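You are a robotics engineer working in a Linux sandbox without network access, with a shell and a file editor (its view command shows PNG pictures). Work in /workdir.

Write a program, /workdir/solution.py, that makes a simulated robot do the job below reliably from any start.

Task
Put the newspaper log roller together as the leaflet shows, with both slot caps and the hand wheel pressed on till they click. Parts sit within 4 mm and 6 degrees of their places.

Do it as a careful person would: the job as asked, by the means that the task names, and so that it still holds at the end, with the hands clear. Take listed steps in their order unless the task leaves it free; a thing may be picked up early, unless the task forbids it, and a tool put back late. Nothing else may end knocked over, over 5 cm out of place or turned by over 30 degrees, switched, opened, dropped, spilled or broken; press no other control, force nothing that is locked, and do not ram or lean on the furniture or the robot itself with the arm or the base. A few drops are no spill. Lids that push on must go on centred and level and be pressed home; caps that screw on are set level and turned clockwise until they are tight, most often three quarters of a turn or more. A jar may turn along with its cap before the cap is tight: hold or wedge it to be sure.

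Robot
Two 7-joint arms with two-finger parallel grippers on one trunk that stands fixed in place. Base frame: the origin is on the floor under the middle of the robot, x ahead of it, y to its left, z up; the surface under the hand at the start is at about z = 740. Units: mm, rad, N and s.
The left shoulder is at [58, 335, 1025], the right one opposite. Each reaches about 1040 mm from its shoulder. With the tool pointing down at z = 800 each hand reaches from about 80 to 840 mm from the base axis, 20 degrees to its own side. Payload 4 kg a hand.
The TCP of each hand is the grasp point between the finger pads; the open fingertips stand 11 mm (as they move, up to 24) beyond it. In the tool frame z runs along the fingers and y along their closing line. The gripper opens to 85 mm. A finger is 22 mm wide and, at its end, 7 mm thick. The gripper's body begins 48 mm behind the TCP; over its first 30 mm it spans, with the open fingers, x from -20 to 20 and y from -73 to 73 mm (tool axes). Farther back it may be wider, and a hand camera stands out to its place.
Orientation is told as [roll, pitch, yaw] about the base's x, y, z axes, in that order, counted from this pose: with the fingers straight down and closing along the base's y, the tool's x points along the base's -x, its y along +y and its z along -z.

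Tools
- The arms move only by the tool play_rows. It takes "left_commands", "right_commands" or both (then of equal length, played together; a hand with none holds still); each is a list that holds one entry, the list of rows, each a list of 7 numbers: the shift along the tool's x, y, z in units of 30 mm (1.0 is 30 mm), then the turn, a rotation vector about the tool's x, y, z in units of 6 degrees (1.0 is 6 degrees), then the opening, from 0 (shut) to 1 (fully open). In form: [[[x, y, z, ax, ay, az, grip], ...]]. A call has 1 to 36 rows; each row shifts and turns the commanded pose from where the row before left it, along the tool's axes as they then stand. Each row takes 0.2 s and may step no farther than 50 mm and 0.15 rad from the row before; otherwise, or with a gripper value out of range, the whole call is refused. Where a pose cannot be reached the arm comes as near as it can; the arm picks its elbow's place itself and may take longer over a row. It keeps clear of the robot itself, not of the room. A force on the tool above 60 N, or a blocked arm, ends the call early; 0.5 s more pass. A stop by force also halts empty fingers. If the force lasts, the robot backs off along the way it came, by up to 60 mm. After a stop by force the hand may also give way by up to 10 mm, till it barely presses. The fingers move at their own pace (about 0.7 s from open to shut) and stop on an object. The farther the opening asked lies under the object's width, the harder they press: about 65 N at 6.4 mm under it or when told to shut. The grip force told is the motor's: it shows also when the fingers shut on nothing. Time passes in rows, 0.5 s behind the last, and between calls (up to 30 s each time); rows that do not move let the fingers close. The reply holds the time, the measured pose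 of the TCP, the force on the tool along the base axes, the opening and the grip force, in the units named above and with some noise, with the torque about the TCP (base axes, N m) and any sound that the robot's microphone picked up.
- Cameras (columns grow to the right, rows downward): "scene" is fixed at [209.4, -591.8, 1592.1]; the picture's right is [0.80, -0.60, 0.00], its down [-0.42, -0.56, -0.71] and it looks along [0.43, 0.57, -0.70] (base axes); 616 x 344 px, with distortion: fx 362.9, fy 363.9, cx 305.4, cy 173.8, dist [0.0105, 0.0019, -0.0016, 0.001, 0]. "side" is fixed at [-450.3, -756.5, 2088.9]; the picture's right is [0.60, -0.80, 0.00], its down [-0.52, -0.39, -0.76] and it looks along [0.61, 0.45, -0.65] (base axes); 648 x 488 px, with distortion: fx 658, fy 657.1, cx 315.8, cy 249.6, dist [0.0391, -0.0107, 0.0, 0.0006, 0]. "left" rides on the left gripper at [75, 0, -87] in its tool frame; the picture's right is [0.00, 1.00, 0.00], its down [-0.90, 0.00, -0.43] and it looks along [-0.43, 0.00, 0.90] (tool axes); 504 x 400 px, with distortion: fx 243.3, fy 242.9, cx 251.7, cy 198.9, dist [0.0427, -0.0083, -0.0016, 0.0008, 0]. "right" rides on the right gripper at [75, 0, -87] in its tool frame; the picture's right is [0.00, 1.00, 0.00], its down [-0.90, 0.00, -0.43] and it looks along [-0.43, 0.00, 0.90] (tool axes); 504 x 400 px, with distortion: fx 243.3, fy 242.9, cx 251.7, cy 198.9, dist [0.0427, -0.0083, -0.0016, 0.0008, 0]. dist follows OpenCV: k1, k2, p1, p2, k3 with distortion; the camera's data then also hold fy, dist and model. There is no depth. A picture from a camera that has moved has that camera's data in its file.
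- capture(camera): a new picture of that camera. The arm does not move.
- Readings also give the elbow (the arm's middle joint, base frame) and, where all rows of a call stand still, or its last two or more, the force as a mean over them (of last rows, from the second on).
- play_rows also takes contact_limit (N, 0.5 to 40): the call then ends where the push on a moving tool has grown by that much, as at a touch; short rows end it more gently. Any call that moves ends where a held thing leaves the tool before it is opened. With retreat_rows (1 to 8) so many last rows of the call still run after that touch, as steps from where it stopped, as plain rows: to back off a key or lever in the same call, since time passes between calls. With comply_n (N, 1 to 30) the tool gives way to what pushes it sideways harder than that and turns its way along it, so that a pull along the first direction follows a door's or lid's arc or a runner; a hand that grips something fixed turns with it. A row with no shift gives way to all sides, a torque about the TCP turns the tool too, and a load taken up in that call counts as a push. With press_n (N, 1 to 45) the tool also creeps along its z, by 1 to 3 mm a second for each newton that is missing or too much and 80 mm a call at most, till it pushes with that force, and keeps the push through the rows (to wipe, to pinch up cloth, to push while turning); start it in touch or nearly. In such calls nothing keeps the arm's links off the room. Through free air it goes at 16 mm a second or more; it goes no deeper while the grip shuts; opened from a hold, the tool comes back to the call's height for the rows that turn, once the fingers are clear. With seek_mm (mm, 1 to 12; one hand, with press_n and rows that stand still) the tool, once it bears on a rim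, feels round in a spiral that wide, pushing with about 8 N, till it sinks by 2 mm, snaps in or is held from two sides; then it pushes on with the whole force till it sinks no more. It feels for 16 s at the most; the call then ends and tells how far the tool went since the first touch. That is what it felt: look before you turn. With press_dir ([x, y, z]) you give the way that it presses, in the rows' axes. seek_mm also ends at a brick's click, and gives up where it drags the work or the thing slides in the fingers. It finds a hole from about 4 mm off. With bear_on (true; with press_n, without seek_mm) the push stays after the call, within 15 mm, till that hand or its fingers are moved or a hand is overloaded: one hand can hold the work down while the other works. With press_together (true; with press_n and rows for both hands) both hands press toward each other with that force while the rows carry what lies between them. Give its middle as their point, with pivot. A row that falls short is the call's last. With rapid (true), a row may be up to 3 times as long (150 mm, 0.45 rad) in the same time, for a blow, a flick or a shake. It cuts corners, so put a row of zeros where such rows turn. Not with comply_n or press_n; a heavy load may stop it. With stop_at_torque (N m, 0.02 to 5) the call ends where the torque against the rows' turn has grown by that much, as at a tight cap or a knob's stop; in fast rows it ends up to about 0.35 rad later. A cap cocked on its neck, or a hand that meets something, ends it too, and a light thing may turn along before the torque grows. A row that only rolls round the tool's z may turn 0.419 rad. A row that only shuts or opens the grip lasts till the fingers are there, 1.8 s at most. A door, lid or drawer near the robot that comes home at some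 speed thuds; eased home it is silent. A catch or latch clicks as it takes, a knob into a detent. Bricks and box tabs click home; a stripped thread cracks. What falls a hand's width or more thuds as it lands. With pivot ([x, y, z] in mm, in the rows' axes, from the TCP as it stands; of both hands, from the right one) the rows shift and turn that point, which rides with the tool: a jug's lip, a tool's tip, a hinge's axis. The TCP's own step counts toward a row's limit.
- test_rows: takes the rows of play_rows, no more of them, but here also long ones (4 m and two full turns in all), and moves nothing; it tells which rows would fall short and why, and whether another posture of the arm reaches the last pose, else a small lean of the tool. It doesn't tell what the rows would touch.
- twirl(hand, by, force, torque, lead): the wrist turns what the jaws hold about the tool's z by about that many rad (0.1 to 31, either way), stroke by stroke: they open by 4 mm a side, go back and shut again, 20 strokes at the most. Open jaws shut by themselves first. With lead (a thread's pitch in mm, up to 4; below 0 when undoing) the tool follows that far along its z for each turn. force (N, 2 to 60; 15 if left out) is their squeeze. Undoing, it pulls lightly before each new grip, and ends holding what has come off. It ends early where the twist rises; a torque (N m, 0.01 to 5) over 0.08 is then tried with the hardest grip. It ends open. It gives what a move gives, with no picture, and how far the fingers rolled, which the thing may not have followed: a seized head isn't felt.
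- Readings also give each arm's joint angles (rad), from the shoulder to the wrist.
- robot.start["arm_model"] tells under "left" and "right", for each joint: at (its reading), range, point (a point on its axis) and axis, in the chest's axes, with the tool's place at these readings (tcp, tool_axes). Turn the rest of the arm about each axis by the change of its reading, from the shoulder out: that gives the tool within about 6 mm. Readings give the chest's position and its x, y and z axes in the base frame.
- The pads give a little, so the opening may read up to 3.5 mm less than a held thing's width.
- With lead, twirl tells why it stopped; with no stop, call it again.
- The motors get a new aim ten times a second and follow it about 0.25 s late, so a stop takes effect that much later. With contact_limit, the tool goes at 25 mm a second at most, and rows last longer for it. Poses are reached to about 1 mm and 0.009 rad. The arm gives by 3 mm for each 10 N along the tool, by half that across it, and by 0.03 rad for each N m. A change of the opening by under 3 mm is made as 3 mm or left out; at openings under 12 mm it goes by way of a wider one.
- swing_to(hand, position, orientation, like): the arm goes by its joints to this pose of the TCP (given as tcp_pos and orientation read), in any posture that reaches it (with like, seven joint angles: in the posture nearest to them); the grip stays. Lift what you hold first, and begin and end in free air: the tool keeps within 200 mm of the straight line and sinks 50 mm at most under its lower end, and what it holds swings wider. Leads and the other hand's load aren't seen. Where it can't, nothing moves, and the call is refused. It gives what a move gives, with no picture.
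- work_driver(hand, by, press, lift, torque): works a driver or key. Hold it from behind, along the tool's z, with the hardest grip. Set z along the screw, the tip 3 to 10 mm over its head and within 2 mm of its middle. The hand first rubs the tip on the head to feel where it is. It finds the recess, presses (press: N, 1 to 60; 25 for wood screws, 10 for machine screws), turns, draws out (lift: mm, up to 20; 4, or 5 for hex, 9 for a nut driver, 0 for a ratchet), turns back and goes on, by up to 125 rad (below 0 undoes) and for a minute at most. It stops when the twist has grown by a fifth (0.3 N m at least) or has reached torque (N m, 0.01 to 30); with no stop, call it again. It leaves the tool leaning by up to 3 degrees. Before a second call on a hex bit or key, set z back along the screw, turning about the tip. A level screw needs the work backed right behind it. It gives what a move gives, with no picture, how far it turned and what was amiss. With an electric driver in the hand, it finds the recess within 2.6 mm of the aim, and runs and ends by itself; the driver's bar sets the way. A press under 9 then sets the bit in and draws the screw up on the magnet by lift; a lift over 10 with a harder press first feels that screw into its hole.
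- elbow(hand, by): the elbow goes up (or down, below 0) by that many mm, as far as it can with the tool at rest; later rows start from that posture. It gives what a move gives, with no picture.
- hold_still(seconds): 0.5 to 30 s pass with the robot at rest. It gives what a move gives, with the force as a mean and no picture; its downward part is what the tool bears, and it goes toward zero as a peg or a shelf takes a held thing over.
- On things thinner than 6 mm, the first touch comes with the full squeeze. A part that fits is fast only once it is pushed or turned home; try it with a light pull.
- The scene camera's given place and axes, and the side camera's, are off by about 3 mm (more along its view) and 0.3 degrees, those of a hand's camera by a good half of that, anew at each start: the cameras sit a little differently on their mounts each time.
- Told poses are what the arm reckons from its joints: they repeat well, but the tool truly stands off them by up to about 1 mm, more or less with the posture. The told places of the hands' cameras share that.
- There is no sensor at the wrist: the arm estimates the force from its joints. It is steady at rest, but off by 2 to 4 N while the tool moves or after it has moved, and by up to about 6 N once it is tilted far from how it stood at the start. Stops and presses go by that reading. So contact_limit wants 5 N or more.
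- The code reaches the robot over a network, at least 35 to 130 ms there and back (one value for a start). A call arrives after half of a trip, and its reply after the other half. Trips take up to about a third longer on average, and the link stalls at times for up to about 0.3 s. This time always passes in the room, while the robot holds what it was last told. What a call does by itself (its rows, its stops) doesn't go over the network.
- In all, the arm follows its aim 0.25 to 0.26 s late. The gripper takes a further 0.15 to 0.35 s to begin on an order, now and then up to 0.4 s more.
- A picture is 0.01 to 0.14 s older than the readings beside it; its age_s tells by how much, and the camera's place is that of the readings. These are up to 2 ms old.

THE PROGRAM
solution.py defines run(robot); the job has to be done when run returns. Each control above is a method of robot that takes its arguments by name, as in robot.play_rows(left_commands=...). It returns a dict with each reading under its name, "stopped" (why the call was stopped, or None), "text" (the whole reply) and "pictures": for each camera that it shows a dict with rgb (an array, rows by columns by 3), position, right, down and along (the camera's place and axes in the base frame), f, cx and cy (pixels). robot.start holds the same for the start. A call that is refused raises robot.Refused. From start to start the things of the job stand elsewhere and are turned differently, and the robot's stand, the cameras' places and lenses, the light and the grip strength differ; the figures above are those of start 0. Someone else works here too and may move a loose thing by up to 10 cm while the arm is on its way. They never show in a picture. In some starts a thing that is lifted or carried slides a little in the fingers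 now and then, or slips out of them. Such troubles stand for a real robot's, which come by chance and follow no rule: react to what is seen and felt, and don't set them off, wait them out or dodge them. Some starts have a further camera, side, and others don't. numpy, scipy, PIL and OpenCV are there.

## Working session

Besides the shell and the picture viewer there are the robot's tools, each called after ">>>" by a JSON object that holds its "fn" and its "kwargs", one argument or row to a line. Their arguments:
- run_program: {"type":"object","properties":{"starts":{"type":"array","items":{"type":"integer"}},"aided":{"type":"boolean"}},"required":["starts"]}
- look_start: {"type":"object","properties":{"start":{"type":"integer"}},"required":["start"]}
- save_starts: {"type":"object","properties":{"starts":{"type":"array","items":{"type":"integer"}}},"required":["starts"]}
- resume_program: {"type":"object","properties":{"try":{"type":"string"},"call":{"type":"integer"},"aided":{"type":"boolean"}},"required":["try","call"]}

Start 0 reads:
t: 0.0
left_tcp_pos: [471.0, 272.1, 1026.5]
left_orientation: [0.0, -0.002, -0.002]
left_wrist_force: [0.0, 0.0, 0.0]
left_torque: [0.0, 0.0, 0.0]
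left_grip_width: 85.1
left_grip_force: 0.0
left_joint angles: [-0.375, 0.36, -0.717, 1.58, 0.243, 1.293, 2.766]
left_elbow: [191.0, 388.8, 1420.0]
right_tcp_pos: [444.5, -117.9, 1068.5]
right_orientation: [0.0, 0.0, 0.0]
right_wrist_force: [0.0, 0.0, 0.0]
right_torque: [0.0, 0.0, 0.0]
right_grip_width: 85.1
right_grip_force: 0.1
right_joint angles: [0.182, 0.349, -0.466, 1.4, 0.155, 1.429, 2.496]
right_elbow: [200.0, -311.0, 1421.1]
chest position: [0.1, -0.0, 1024.6]
chest axes: [[1.0, 0.0, 0.0], [0.0, 1.0, 0.0], [0.0, 0.0, 1.0]]
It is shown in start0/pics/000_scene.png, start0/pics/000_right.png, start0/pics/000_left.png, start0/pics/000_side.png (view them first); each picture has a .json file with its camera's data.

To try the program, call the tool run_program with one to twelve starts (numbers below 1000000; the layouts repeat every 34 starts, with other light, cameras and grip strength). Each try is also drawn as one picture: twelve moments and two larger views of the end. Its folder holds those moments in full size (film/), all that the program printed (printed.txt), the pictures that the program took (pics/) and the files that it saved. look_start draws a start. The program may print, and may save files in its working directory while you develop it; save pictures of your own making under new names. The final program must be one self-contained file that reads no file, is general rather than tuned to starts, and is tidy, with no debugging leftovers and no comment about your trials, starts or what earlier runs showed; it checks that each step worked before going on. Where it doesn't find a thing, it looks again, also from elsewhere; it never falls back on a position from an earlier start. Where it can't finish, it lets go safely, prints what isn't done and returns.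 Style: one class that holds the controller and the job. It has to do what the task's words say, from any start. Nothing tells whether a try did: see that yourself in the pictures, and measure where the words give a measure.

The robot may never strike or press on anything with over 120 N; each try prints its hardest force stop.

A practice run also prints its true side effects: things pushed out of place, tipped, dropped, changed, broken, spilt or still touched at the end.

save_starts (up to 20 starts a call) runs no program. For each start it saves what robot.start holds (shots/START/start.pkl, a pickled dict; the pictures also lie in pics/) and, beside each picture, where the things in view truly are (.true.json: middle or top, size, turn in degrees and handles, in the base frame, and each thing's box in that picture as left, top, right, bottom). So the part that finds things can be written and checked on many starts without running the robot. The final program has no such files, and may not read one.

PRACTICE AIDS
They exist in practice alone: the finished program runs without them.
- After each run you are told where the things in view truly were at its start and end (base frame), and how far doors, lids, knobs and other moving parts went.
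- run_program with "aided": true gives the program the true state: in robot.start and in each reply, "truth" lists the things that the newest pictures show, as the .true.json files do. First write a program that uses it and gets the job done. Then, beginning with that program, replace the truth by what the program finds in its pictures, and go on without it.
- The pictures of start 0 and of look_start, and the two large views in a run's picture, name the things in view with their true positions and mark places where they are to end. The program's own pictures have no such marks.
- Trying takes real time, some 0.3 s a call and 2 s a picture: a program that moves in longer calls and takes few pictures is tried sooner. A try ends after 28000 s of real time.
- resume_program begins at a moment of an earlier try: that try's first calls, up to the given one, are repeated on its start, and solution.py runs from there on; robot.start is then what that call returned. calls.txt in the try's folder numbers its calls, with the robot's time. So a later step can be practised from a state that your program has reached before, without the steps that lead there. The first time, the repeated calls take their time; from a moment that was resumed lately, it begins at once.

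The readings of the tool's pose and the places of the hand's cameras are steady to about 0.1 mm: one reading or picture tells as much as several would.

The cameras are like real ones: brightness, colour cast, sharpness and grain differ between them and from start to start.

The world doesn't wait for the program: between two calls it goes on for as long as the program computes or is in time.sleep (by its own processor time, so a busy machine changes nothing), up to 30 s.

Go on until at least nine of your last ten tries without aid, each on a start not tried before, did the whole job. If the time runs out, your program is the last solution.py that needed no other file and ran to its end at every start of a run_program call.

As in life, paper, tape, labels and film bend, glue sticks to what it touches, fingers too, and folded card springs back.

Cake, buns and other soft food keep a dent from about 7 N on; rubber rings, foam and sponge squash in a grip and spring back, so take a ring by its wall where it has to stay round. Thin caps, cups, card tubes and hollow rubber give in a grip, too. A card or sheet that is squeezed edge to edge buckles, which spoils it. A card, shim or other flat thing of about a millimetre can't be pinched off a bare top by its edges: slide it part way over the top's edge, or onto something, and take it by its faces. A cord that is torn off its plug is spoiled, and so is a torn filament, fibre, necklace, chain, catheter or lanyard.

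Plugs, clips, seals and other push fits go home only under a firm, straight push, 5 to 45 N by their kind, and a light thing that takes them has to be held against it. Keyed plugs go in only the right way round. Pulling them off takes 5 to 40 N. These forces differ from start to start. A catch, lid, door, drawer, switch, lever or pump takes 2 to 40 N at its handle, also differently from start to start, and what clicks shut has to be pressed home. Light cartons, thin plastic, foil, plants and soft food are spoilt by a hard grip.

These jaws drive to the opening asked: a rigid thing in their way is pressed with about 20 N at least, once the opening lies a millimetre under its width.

```bash
cd /workdir; ls -laR . | head -50; cat start0/pics/*.json; nproc; free -g; python3 -c "import numpy, scipy, cv2, PIL; print(numpy.__version__, scipy.__version__, cv2.__version__, PIL.__version__)"; python3 --version; pip list 2>/dev/null
```

```text
.:
total 16
drwxr-xr-x  4 agent agent 4096 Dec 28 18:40 .
drwxr-xr-x 22 root  root  4096 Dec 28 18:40 ..
drwxr-xr-x  2 agent agent 4096 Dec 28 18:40 pics
drwxr-xr-x  3 agent agent 4096 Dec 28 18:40 start0

./pics:
total 8
drwxr-xr-x 2 agent agent 4096 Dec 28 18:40 .
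drwxr-xr-x 4 agent agent 4096 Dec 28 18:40 ..

./start0:
total 12
drwxr-xr-x 3 agent agent 4096 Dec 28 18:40 .
drwxr-xr-x 4 agent agent 4096 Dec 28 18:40 ..
drwxr-xr-x 2 agent agent 4096 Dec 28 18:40 pics

./start0/pics:
total 1336
drwxr-xr-x 2 agent agent   4096 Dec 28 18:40 .
drwxr-xr-x 3 agent agent   4096 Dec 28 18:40 ..
-rw-r--r-- 1 agent agent    272 Jan  1  1970 000_left.json
-rw-r--r-- 1 agent agent 283199 Jan  1  1970 000_left.png
-rw-r--r-- 1 agent agent    272 Jan  1  1970 000_right.json
-rw-r--r-- 1 agent agent 276970 Jan  1  1970 000_right.png
-rw-r--r-- 1 agent agent    274 Jan  1  1970 000_scene.json
-rw-r--r-- 1 agent agent 343604 Jan  1  1970 000_scene.png
-rw-r--r-- 1 agent agent    272 Jan  1  1970 000_side.json
-rw-r--r-- 1 agent agent 433447 Jan  1  1970 000_side.png
{"position": [395.9, 271.4, 1113.2], "right": [0.0002, 1.0, 0.0005], "down": [0.9031, -0.0005, 0.4294], "along": [0.4294, 0.0003, -0.9031], "f": 243.3, "cx": 251.7, "cy": 198.9, "fy": 242.9, "dist": [0.0427, -0.0083, -0.0016, 0.0008, 0], "model": "radial", "age_s": 0.044}{"position": [370.0, -118.1, 1156.0], "right": [-0.0008, 1.0, 0.0001], "down": [0.9037, 0.0006, 0.4282], "along": [0.4282, 0.0004, -0.9037], "f": 243.3, "cx": 251.7, "cy": 198.9, "fy": 242.9, "dist": [0.0427, -0.0083, -0.0016, 0.0008, 0], "model": "radial", "age_s": 0.04}{"position": [209.4, -591.8, 1592.1], "right": [0.7979, -0.6028, 0.0], "down": [-0.4228, -0.5597, -0.7127], "along": [0.4296, 0.5687, -0.7014], "f": 362.9, "cx": 305.4, "cy": 173.8, "fy": 363.9, "dist": [0.0105, 0.0019, -0.0016, 0.001, 0], "model": "radial", "age_s": 0.059}{"position": [-450.3, -756.5, 2088.9], "right": [0.5989, -0.8008, 0.0], "down": [-0.5211, -0.3897, -0.7593], "along": [0.6081, 0.4548, -0.6507], "f": 658.0, "cx": 315.8, "cy": 249.6, "fy":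 657.1, "dist": [0.0391, -0.0107, 0.0, 0.0006, 0], "model": "radial", "age_s": 0.11}2
               total        used        free      shared  buff/cache   available
Mem:               3           0           3           0           0           3
Swap:              0           0           0
2.3.5 1.16.1 4.12.0 12.3.0
Python 3.13.15
```

View /workdir/start0/pics/000_scene.png

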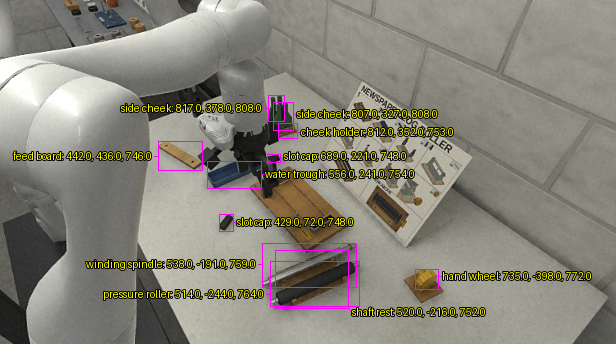

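View /workdir/start0/pics/000_right.png

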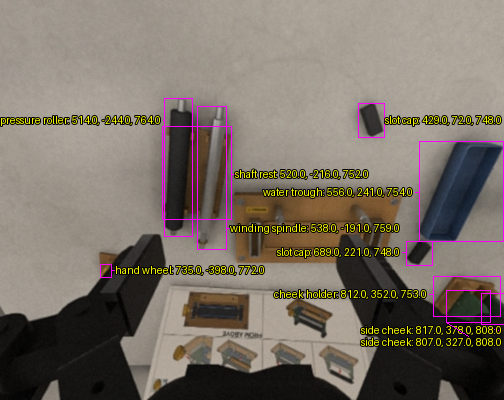

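View /workdir/start0/pics/000_left.png

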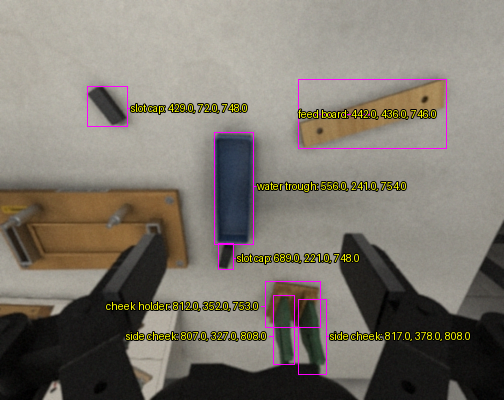

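View /workdir/start0/pics/000_side.png

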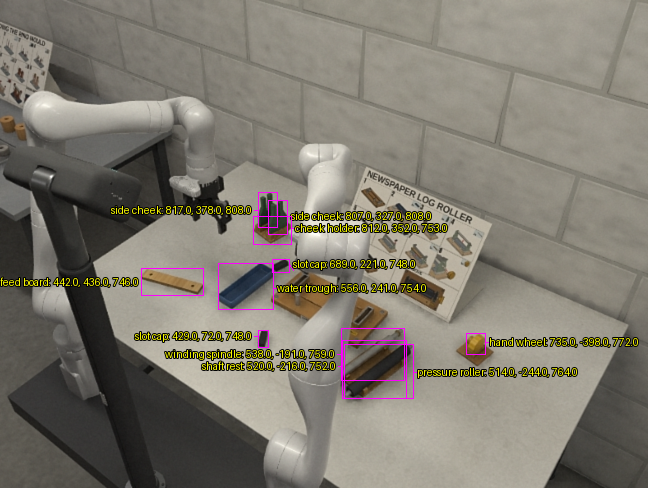

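>>> {"fn": "save_starts", "kwargs": {
  "starts": [0,1,2,3,4,5,6,7,8,9,10,11,12,13,14,15,16,17,18,19]
}}

```text
shots/0: start.pkl, pics/000_scene.true.json, pics/000_right.true.json, pics/000_left.true.json, pics/000_side.true.json
shots/1: start.pkl, pics/000_scene.true.json, pics/000_right.true.json, pics/000_left.true.json, pics/000_side.true.json
shots/2: start.pkl, pics/000_scene.true.json, pics/000_right.true.json, pics/000_left.true.json, pics/000_side.true.json
shots/3: start.pkl, pics/000_scene.true.json, pics/000_right.true.json, pics/000_left.true.json, pics/000_side.true.json
shots/4: start.pkl, pics/000_scene.true.json, pics/000_right.true.json, pics/000_left.true.json, pics/000_side.true.json
shots/5: start.pkl, pics/000_scene.true.json, pics/000_right.true.json, pics/000_left.true.json, pics/000_side.true.json
shots/6: start.pkl, pics/000_scene.true.json, pics/000_right.true.json, pics/000_left.true.json, pics/000_side.true.json
shots/7: start.pkl, pics/000_scene.true.json, pics/000_right.true.json, pics/000_left.true.json, pics/000_side.true.json
shots/8: start.pkl, pics/000_scene.true.json, pics/000_right.true.json, pics/000_left.true.json, pics/000_side.true.json
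shots/9: start.pkl, pics/000_scene.true.json, pics/000_right.true.json, pics/000_left.true.json, pics/000_side.true.json
shots/10: start.pkl, pics/000_scene.true.json, pics/000_right.true.json, pics/000_left.true.json, pics/000_side.true.json
shots/11: start.pkl, pics/000_scene.true.json, pics/000_right.true.json, pics/000_left.true.json, pics/000_side.true.json
shots/12: start.pkl, pics/000_scene.true.json, pics/000_right.true.json, pics/000_left.true.json, pics/000_side.true.json
shots/13: start.pkl, pics/000_scene.true.json, pics/000_right.true.json, pics/000_left.true.json, pics/000_side.true.json
shots/14: start.pkl, pics/000_scene.true.json, pics/000_right.true.json, pics/000_left.true.json, pics/000_side.true.json
shots/15: start.pkl, pics/000_scene.true.json, pics/000_right.true.json, pics/000_left.true.json, pics/000_side.true.json
shots/16: start.pkl, pics/000_scene.true.json, pics/000_right.true.json, pics/000_left.true.json, pics/000_side.true.json
shots/17: start.pkl, pics/000_scene.true.json, pics/000_right.true.json, pics/000_left.true.json, pics/000_side.true.json
shots/18: start.pkl, pics/000_scene.true.json, pics/000_right.true.json, pics/000_left.true.json, pics/000_side.true.json
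shots/19: start.pkl, pics/000_scene.true.json, pics/000_right.true.json, pics/000_left.true.json, pics/000_side.true.json
```

>>> {"fn": "look_start", "kwargs": {
  "start": 1
}}

```text
t: 0.0
left_tcp_pos: [310.9, 571.2, 1072.4]
left_orientation: [0.0, 0.0, 0.0]
left_wrist_force: [0.0, 0.0, 0.0]
left_torque: [0.0, 0.0, 0.0]
left_grip_width: 85.3
left_grip_force: 0.0
left_joint angles: [-0.73, 0.093, 0.044, 1.676, -0.003, 1.372, -2.367]
left_elbow: [86.1, 360.0, 1444.0]
right_tcp_pos: [428.9, -165.4, 1090.7]
right_orientation: [0.002, -0.001, 0.0]
right_wrist_force: [0.0, 0.0, 0.0]
right_torque: [0.0, 0.0, 0.0]
right_grip_width: 85.3
right_grip_force: 0.1
right_joint angles: [-0.154, 0.305, -0.789, 1.445, 0.216, 1.478, 2.51]
right_elbow: [180.0, -356.1, 1427.1]
chest position: [0.0, 0.1, 1024.8]
chest axes: [[1.0, 0.0, 0.0], [0.0, 1.0, 0.0], [0.0, 0.0, 1.0]]
pictures: runs/002_start1/pics/000_scene.png, runs/002_start1/pics/000_right.png, runs/002_start1/pics/000_left.png, runs/002_start1/pics/000_side.png
```

```bash
cd /workdir; ls -R shots/0 runs; for f in shots/0/pics/*.true.json; do echo $f; cat $f; echo; done; python3 -c "
import pickle
d=pickle.load(open('shots/0/start.pkl','rb'))
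for k,v in d.items():
    if k!='pictures': print(k,':',v)
for k,v in d['pictures'].items():
    print(k,{a:(b if a!='rgb' else (b.shape,b.dtype)) for a,b in v.items()})
"
```

```text
runs:
002_start1

runs/002_start1:
pics

runs/002_start1/pics:
000_left.json
000_left.png
000_right.json
000_right.png
000_scene.json
000_scene.png
000_side.json
000_side.png

shots/0:
pics
start.pkl

shots/0/pics:
000_left.json
000_left.png
000_left.true.json
000_right.json
000_right.png
000_right.true.json
000_scene.json
000_scene.png
000_scene.true.json
000_side.json
000_side.png
000_side.true.json
shots/0/pics/000_left.true.json
{"time_s": 0.0, "things": [{"name": "side cheek", "centre": [817.0, 378.0, 808.0], "size": [12.0, 70.0, 120.0], "yaw": -101.0, "tilt": 0, "foot_top_z": [748.0, 868.0], "box": [298, 299, 326, 374]}, {"name": "side cheek", "centre": [807.0, 327.0, 808.0], "size": [12.0, 70.0, 120.0], "yaw": -101.0, "tilt": 0, "foot_top_z": [748.0, 868.0], "box": [273, 295, 294, 364]}, {"name": "water trough", "centre": [556.0, 241.0, 754.0], "size": [181.0, 55.0, 28.0], "yaw": -3.0, "tilt": 0, "foot_top_z": [740.0, 768.0], "box": [214, 132, 253, 244]}, {"name": "feed board", "centre": [442.0, 436.0, 746.0], "size": [190.0, 36.0, 12.0], "yaw": -74.0, "tilt": 0, "foot_top_z": [740.0, 752.0], "box": [298, 79, 446, 148]}, {"name": "winding spindle", "centre": [538.0, -191.0, 759.0], "size": [22.0, 22.0, 270.0], "yaw": -101.0, "tilt": 90, "foot_top_z": [746.0, 772.0]}, {"name": "pressure roller", "centre": [514.0, -244.0, 764.0], "size": [32.0, 32.0, 244.0], "yaw": -101.0, "tilt": 90, "foot_top_z": [745.0, 782.0]}, {"name": "slot cap", "centre": [689.0, 221.0, 748.0], "size": [19.0, 47.0, 16.0], "yaw": 75.0, "tilt": 0, "foot_top_z": [740.0, 756.0], "box": [218, 243, 233, 269]}, {"name":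 "slot cap", "centre": [429.0, 72.0, 748.0], "size": [19.0, 47.0, 16.0], "yaw": -61.0, "tilt": 0, "foot_top_z": [740.0, 756.0], "box": [87, 86, 127, 126]}, {"name": "hand wheel", "centre": [735.0, -398.0, 772.0], "size": [53.0, 53.0, 32.0], "yaw": -11.0, "tilt": 90, "foot_top_z": [743.0, 802.0]}, {"name": "shaft rest", "centre": [520.0, -216.0, 752.0], "size": [100.0, 160.0, 25.0], "yaw": -101.0, "tilt": 0, "foot_top_z": [740.0, 765.0]}, {"name": "cheek holder", "centre": [812.0, 352.0, 753.0], "size": [90.0, 96.0, 26.0], "yaw": -101.0, "tilt": 0, "foot_top_z": [740.0, 766.0], "box": [265, 281, 320, 327]}]}
shots/0/pics/000_right.true.json
{"time_s": 0.0, "things": [{"name": "side cheek", "centre": [817.0, 378.0, 808.0], "size": [12.0, 70.0, 120.0], "yaw": -101.0, "tilt": 0, "foot_top_z": [748.0, 868.0], "box": [481, 293, 515, 324]}, {"name": "side cheek", "centre": [807.0, 327.0, 808.0], "size": [12.0, 70.0, 120.0], "yaw": -101.0, "tilt": 0, "foot_top_z": [748.0, 868.0], "box": [446, 290, 490, 322]}, {"name": "water trough", "centre": [556.0, 241.0, 754.0], "size": [181.0, 55.0, 28.0], "yaw": -3.0, "tilt": 0, "foot_top_z": [740.0, 768.0], "box": [419, 141, 503, 241]}, {"name": "feed board", "centre": [442.0, 436.0, 746.0], "size": [190.0, 36.0, 12.0], "yaw": -74.0, "tilt": 0, "foot_top_z": [740.0, 752.0]}, {"name": "winding spindle", "centre": [538.0, -191.0, 759.0], "size": [22.0, 22.0, 270.0], "yaw": -101.0, "tilt": 90, "foot_top_z": [746.0, 772.0], "box": [197, 106, 226, 249]}, {"name": "pressure roller", "centre": [514.0, -244.0, 764.0], "size": [32.0, 32.0, 244.0], "yaw": -101.0, "tilt": 90, "foot_top_z": [745.0, 782.0], "box": [164, 98, 192, 236]}, {"name": "slot cap", "centre": [689.0, 221.0, 748.0], "size": [19.0, 47.0, 16.0], "yaw": 75.0, "tilt": 0, "foot_top_z":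 [740.0, 756.0], "box": [406, 241, 432, 265]}, {"name": "slot cap", "centre": [429.0, 72.0, 748.0], "size": [19.0, 47.0, 16.0], "yaw": -61.0, "tilt": 0, "foot_top_z": [740.0, 756.0], "box": [358, 103, 384, 137]}, {"name": "hand wheel", "centre": [735.0, -398.0, 772.0], "size": [53.0, 53.0, 32.0], "yaw": -11.0, "tilt": 90, "foot_top_z": [743.0, 802.0], "box": [100, 264, 111, 277]}, {"name": "shaft rest", "centre": [520.0, -216.0, 752.0], "size": [100.0, 160.0, 25.0], "yaw": -101.0, "tilt": 0, "foot_top_z": [740.0, 765.0], "box": [162, 126, 231, 219]}, {"name": "cheek holder", "centre": [812.0, 352.0, 753.0], "size": [90.0, 96.0, 26.0], "yaw": -101.0, "tilt": 0, "foot_top_z": [740.0, 766.0], "box": [433, 276, 500, 316]}]}
shots/0/pics/000_scene.true.json
{"time_s": 0.0, "things": [{"name": "side cheek", "centre": [817.0, 378.0, 808.0], "size": [12.0, 70.0, 120.0], "yaw": -101.0, "tilt": 0, "foot_top_z": [748.0, 868.0], "box": [268, 95, 284, 121]}, {"name": "side cheek", "centre": [807.0, 327.0, 808.0], "size": [12.0, 70.0, 120.0], "yaw": -101.0, "tilt": 0, "foot_top_z": [748.0, 868.0], "box": [273, 102, 293, 130]}, {"name": "water trough", "centre": [556.0, 241.0, 754.0], "size": [181.0, 55.0, 28.0], "yaw": -3.0, "tilt": 0, "foot_top_z": [740.0, 768.0], "box": [207, 161, 261, 188]}, {"name": "feed board", "centre": [442.0, 436.0, 746.0], "size": [190.0, 36.0, 12.0], "yaw": -74.0, "tilt": 0, "foot_top_z": [740.0, 752.0], "box": [158, 141, 202, 170]}, {"name": "winding spindle", "centre": [538.0, -191.0, 759.0], "size": [22.0, 22.0, 270.0], "yaw": -101.0, "tilt": 90, "foot_top_z": [746.0, 772.0], "box": [262, 243, 356, 287]}, {"name": "pressure roller", "centre": [514.0, -244.0, 764.0], "size": [32.0, 32.0, 244.0], "yaw": -101.0, "tilt": 90, "foot_top_z": [745.0, 782.0], "box":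 [270, 261, 359, 306]}, {"name": "slot cap", "centre": [689.0, 221.0, 748.0], "size": [19.0, 47.0, 16.0], "yaw": 75.0, "tilt": 0, "foot_top_z": [740.0, 756.0], "box": [267, 154, 280, 162]}, {"name": "slot cap", "centre": [429.0, 72.0, 748.0], "size": [19.0, 47.0, 16.0], "yaw": -61.0, "tilt": 0, "foot_top_z": [740.0, 756.0], "box": [219, 214, 233, 231]}, {"name": "hand wheel", "centre": [735.0, -398.0, 772.0], "size": [53.0, 53.0, 32.0], "yaw": -11.0, "tilt": 90, "foot_top_z": [743.0, 802.0], "box": [415, 269, 438, 289]}, {"name": "shaft rest", "centre": [520.0, -216.0, 752.0], "size": [100.0, 160.0, 25.0], "yaw": -101.0, "tilt": 0, "foot_top_z": [740.0, 765.0], "box": [275, 250, 348, 308]}, {"name": "cheek holder", "centre": [812.0, 352.0, 753.0], "size": [90.0, 96.0, 26.0], "yaw": -101.0, "tilt": 0, "foot_top_z": [740.0, 766.0], "box": [278, 123, 297, 138]}]}
shots/0/pics/000_side.true.json
{"time_s": 0.0, "things": [{"name": "side cheek", "centre": [817.0, 378.0, 808.0], "size": [12.0, 70.0, 120.0], "yaw": -101.0, "tilt": 0, "foot_top_z": [748.0, 868.0], "box": [258, 192, 277, 227]}, {"name": "side cheek", "centre": [807.0, 327.0, 808.0], "size": [12.0, 70.0, 120.0], "yaw": -101.0, "tilt": 0, "foot_top_z": [748.0, 868.0], "box": [268, 200, 287, 234]}, {"name": "water trough", "centre": [556.0, 241.0, 754.0], "size": [181.0, 55.0, 28.0], "yaw": -3.0, "tilt": 0, "foot_top_z": [740.0, 768.0], "box": [218, 263, 273, 309]}, {"name": "feed board", "centre": [442.0, 436.0, 746.0], "size": [190.0, 36.0, 12.0], "yaw": -74.0, "tilt": 0, "foot_top_z": [740.0, 752.0], "box": [141, 268, 203, 295]}, {"name": "winding spindle", "centre": [538.0, -191.0, 759.0], "size": [22.0, 22.0, 270.0], "yaw": -101.0, "tilt": 90, "foot_top_z": [746.0, 772.0], "box": [341, 328, 404, 380]}, {"name":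 "pressure roller", "centre": [514.0, -244.0, 764.0], "size": [32.0, 32.0, 244.0], "yaw": -101.0, "tilt": 90, "foot_top_z": [745.0, 782.0], "box": [344, 344, 413, 398]}, {"name": "slot cap", "centre": [689.0, 221.0, 748.0], "size": [19.0, 47.0, 16.0], "yaw": 75.0, "tilt": 0, "foot_top_z": [740.0, 756.0], "box": [272, 259, 289, 272]}, {"name": "slot cap", "centre": [429.0, 72.0, 748.0], "size": [19.0, 47.0, 16.0], "yaw": -61.0, "tilt": 0, "foot_top_z": [740.0, 756.0], "box": [258, 330, 268, 347]}, {"name": "hand wheel", "centre": [735.0, -398.0, 772.0], "size": [53.0, 53.0, 32.0], "yaw": -11.0, "tilt": 90, "foot_top_z": [743.0, 802.0], "box": [466, 333, 485, 354]}, {"name": "shaft rest", "centre": [520.0, -216.0, 752.0], "size": [100.0, 160.0, 25.0], "yaw": -101.0, "tilt": 0, "foot_top_z": [740.0, 765.0], "box": [342, 340, 406, 398]}, {"name": "cheek holder", "centre": [812.0, 352.0, 753.0], "size": [90.0, 96.0, 26.0], "yaw": -101.0, "tilt": 0, "foot_top_z": [740.0, 766.0], "box": [253, 216, 291, 244]}]}
stopped : None
text : t: 0.0
left_tcp_pos: [471.0, 272.1, 1026.5]
left_orientation: [0.0, -0.002, -0.002]
left_wrist_force: [0.0, 0.0, 0.0]
left_torque: [0.0, 0.0, 0.0]
left_grip_width: 85.1
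left_grip_force: 0.0
left_joint angles: [-0.375, 0.36, -0.717, 1.58, 0.243, 1.293, 2.766]
left_elbow: [191.0, 388.8, 1420.0]
right_tcp_pos: [444.5, -117.9, 1068.5]
right_orientation: [0.0, 0.0, 0.0]
right_wrist_force: [0.0, 0.0, 0.0]
right_torque: [0.0, 0.0, 0.0]
right_grip_width: 85.1
right_grip_force: 0.1
right_joint angles: [0.182, 0.349, -0.466, 1.4, 0.155, 1.429, 2.496]
right_elbow: [200.0, -311.0, 1421.1]
chest position: [0.1, -0.0, 1024.6]
chest axes: [[1.0, 0.0, 0.0], [0.0, 1.0, 0.0], [0.0, 0.0, 1.0]]
t : 0.0
left_tcp_pos : [471.0, 272.1, 1026.5]
left_orientation : [0.0, -0.002, -0.002]
left_wrist_force : [0.0, 0.0, 0.0]
left_torque : [0.0, 0.0, 0.0]
left_grip_width : 85.1
left_grip_force : 0.0
left_joint angles : [-0.375, 0.36, -0.717, 1.58, 0.243, 1.293, 2.766]
left_elbow : [191.0, 388.8, 1420.0]
right_tcp_pos : [444.5, -117.9, 1068.5]
right_orientation : [0.0, 0.0, 0.0]
right_wrist_force : [0.0, 0.0, 0.0]
right_torque : [0.0, 0.0, 0.0]
right_grip_width : 85.1
right_grip_force : 0.1
right_joint angles : [0.182, 0.349, -0.466, 1.4, 0.155, 1.429, 2.496]
right_elbow : [200.0, -311.0, 1421.1]
chest position : [0.1, -0.0, 1024.6]
chest axes : [[1.0, 0.0, 0.0], [0.0, 1.0, 0.0], [0.0, 0.0, 1.0]]
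arm_model : {'left': {'at': [-0.37525, 0.35901, -0.71681, 1.57935, 0.24347, 1.29364, 2.76582], 'range': [[-3.05433, 3.05433], [-2.19911, 2.19911], [-3.05433, 3.05433], [0.03491, 2.53073], [-3.05433, 3.05433], [-2.04204, 2.04204], [-3.05433, 3.05433]], 'point': [[60.0, 330.0, -128.4], [58.0, 335.0, 0.0], [124.5, 368.0, 197.0], [191.4, 389.2, 395.4], [376.0, 309.6, 340.0], [470.7, 272.0, 311.1], [470.8, 272.0, 143.6]], 'axis': [[0.0, 0.0, -1.0], [-0.3666, 0.9304, 0.0], [0.3269, 0.1288, 0.9362], [0.2959, 0.9269, -0.2308], [0.8947, -0.3536, -0.2729], [0.3678, 0.9299, 0.0011], [0.0011, 0.0008, -1.0]], 'slides': [False, False, False, False, False, False, False], 'tcp': [470.9, 272.1, 1.6], 'tool_axes': [[-1.0, 0.0009, -0.0011], [0.0009, 1.0, 0.0008], [0.0011, 0.0008, -1.0]]}, 'right': {'at': [0.18117, 0.34837, -0.46618, 1.40045, 0.15516, 1.42942, 2.49669], 'range': [[-3.05433, 3.05433], [-2.19911, 2.19911], [-3.05433, 3.05433], [0.03491, 2.53073], [-3.05433, 3.05433], [-2.04204, 2.04204], [-3.05433, 3.05433]], 'point': [[60.0, -330.0, -128.4], [61.0, -335.3, 0.0], [132.7, -328.6, 197.7], [199.7, -310.6, 396.5], [360.9, -181.4, 368.0], [444.6, -118.2, 353.1], [444.4, -118.0, 185.6]], 'axis': [[0.0, 0.0, 1.0], [-0.1802, 0.9836, 0.0], [-0.3357, -0.0615, -0.94], [-0.5766, 0.8025, 0.1534], [-0.791, -0.5953, 0.1411], [-0.6012, 0.7991, 0.0005], [0.0004, -0.0003, 1.0]], 'slides': [False, False, False, False, False, False, False], 'tcp': [444.4, -117.9, 43.6], 'tool_axes': [[-1.0, -0.0001, 0.0004], [-0.0001, 1.0, 0.0003], [-0.0004, 0.0003, -1.0]]}}
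scene {'position': array([ 209.4, -591.8, 1592.1]), 'right': array([ 0.7979, -0.6028,  0.    ]), 'down': array([-0.4228, -0.5597, -0.7127]), 'along': array([ 0.4296,  0.5687, -0.7014]), 'f': 362.9, 'cx': 305.4, 'cy': 173.8, 'fy': 363.9, 'dist': array([ 0.0105,  0.0019, -0.0016,  0.001 ,  0.    ]), 'model': 'radial', 'age_s': 0.059, 'rgb': ((344, 616, 3), dtype('uint8'))}
right {'position': array([ 370. , -118.1, 1156. ]), 'right': array([-8.e-04,  1.e+00,  1.e-04]), 'down': array([9.037e-01, 6.000e-04, 4.282e-01]), 'along': array([ 4.282e-01,  4.000e-04, -9.037e-01]), 'f': 243.3, 'cx': 251.7, 'cy': 198.9, 'fy': 242.9, 'dist': array([ 0.0427, -0.0083, -0.0016,  0.0008,  0.    ]), 'model': 'radial', 'age_s': 0.04, 'rgb': ((400, 504, 3), dtype('uint8'))}
left {'position': array([ 395.9,  271.4, 1113.2]), 'right': array([2.e-04, 1.e+00, 5.e-04]), 'down': array([ 9.031e-01, -5.000e-04,  4.294e-01]), 'along': array([ 4.294e-01,  3.000e-04, -9.031e-01]), 'f': 243.3, 'cx': 251.7, 'cy': 198.9, 'fy': 242.9, 'dist': array([ 0.0427, -0.0083, -0.0016,  0.0008,  0.    ]), 'model': 'radial', 'age_s': 0.044, 'rgb': ((400, 504, 3), dtype('uint8'))}
side {'position': array([-450.3, -756.5, 2088.9]), 'right': array([ 0.5989, -0.8008,  0.    ]), 'down': array([-0.5211, -0.3897, -0.7593]), 'along': array([ 0.6081,  0.4548, -0.6507]), 'f': 658.0, 'cx': 315.8, 'cy': 249.6, 'fy': 657.1, 'dist': array([ 0.0391, -0.0107,  0.    ,  0.0006,  0.    ]), 'model': 'radial', 'age_s': 0.11, 'rgb': ((488, 648, 3), dtype('uint8'))}
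```

View /workdir/runs/002_start1/pics/000_scene.png

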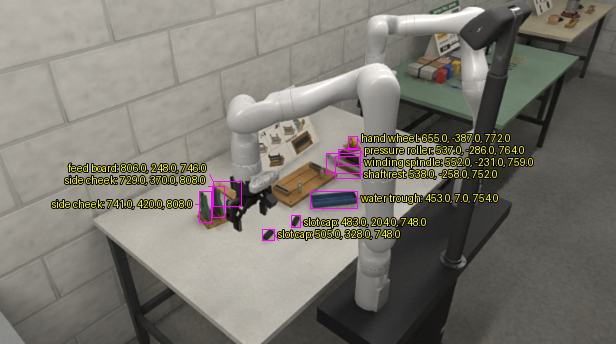

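View /workdir/runs/002_start1/pics/000_side.png

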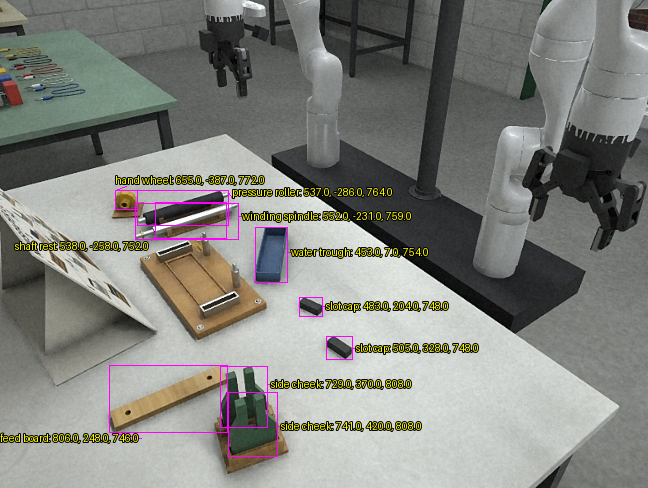

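>>> {"fn": "save_starts", "kwargs": {
  "starts": [20,21,22,23,24,25,26,27,28,29,30,31,32,33]
}}

```text
shots/20: start.pkl, pics/000_scene.true.json, pics/000_right.true.json, pics/000_left.true.json, pics/000_side.true.json
shots/21: start.pkl, pics/000_scene.true.json, pics/000_right.true.json, pics/000_left.true.json, pics/000_side.true.json
shots/22: start.pkl, pics/000_scene.true.json, pics/000_right.true.json, pics/000_left.true.json, pics/000_side.true.json
shots/23: start.pkl, pics/000_scene.true.json, pics/000_right.true.json, pics/000_left.true.json, pics/000_side.true.json
shots/24: start.pkl, pics/000_scene.true.json, pics/000_right.true.json, pics/000_left.true.json, pics/000_side.true.json
shots/25: start.pkl, pics/000_scene.true.json, pics/000_right.true.json, pics/000_left.true.json, pics/000_side.true.json
shots/26: start.pkl, pics/000_scene.true.json, pics/000_right.true.json, pics/000_left.true.json, pics/000_side.true.json
shots/27: start.pkl, pics/000_scene.true.json, pics/000_right.true.json, pics/000_left.true.json, pics/000_side.true.json
shots/28: start.pkl, pics/000_scene.true.json, pics/000_right.true.json, pics/000_left.true.json, pics/000_side.true.json
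shots/29: start.pkl, pics/000_scene.true.json, pics/000_right.true.json, pics/000_left.true.json, pics/000_side.true.json
shots/30: start.pkl, pics/000_scene.true.json, pics/000_right.true.json, pics/000_left.true.json, pics/000_side.true.json
shots/31: start.pkl, pics/000_scene.true.json, pics/000_right.true.json, pics/000_left.true.json, pics/000_side.true.json
shots/32: start.pkl, pics/000_scene.true.json, pics/000_right.true.json, pics/000_left.true.json, pics/000_side.true.json
shots/33: start.pkl, pics/000_scene.true.json, pics/000_right.true.json, pics/000_left.true.json, pics/000_side.true.json
```

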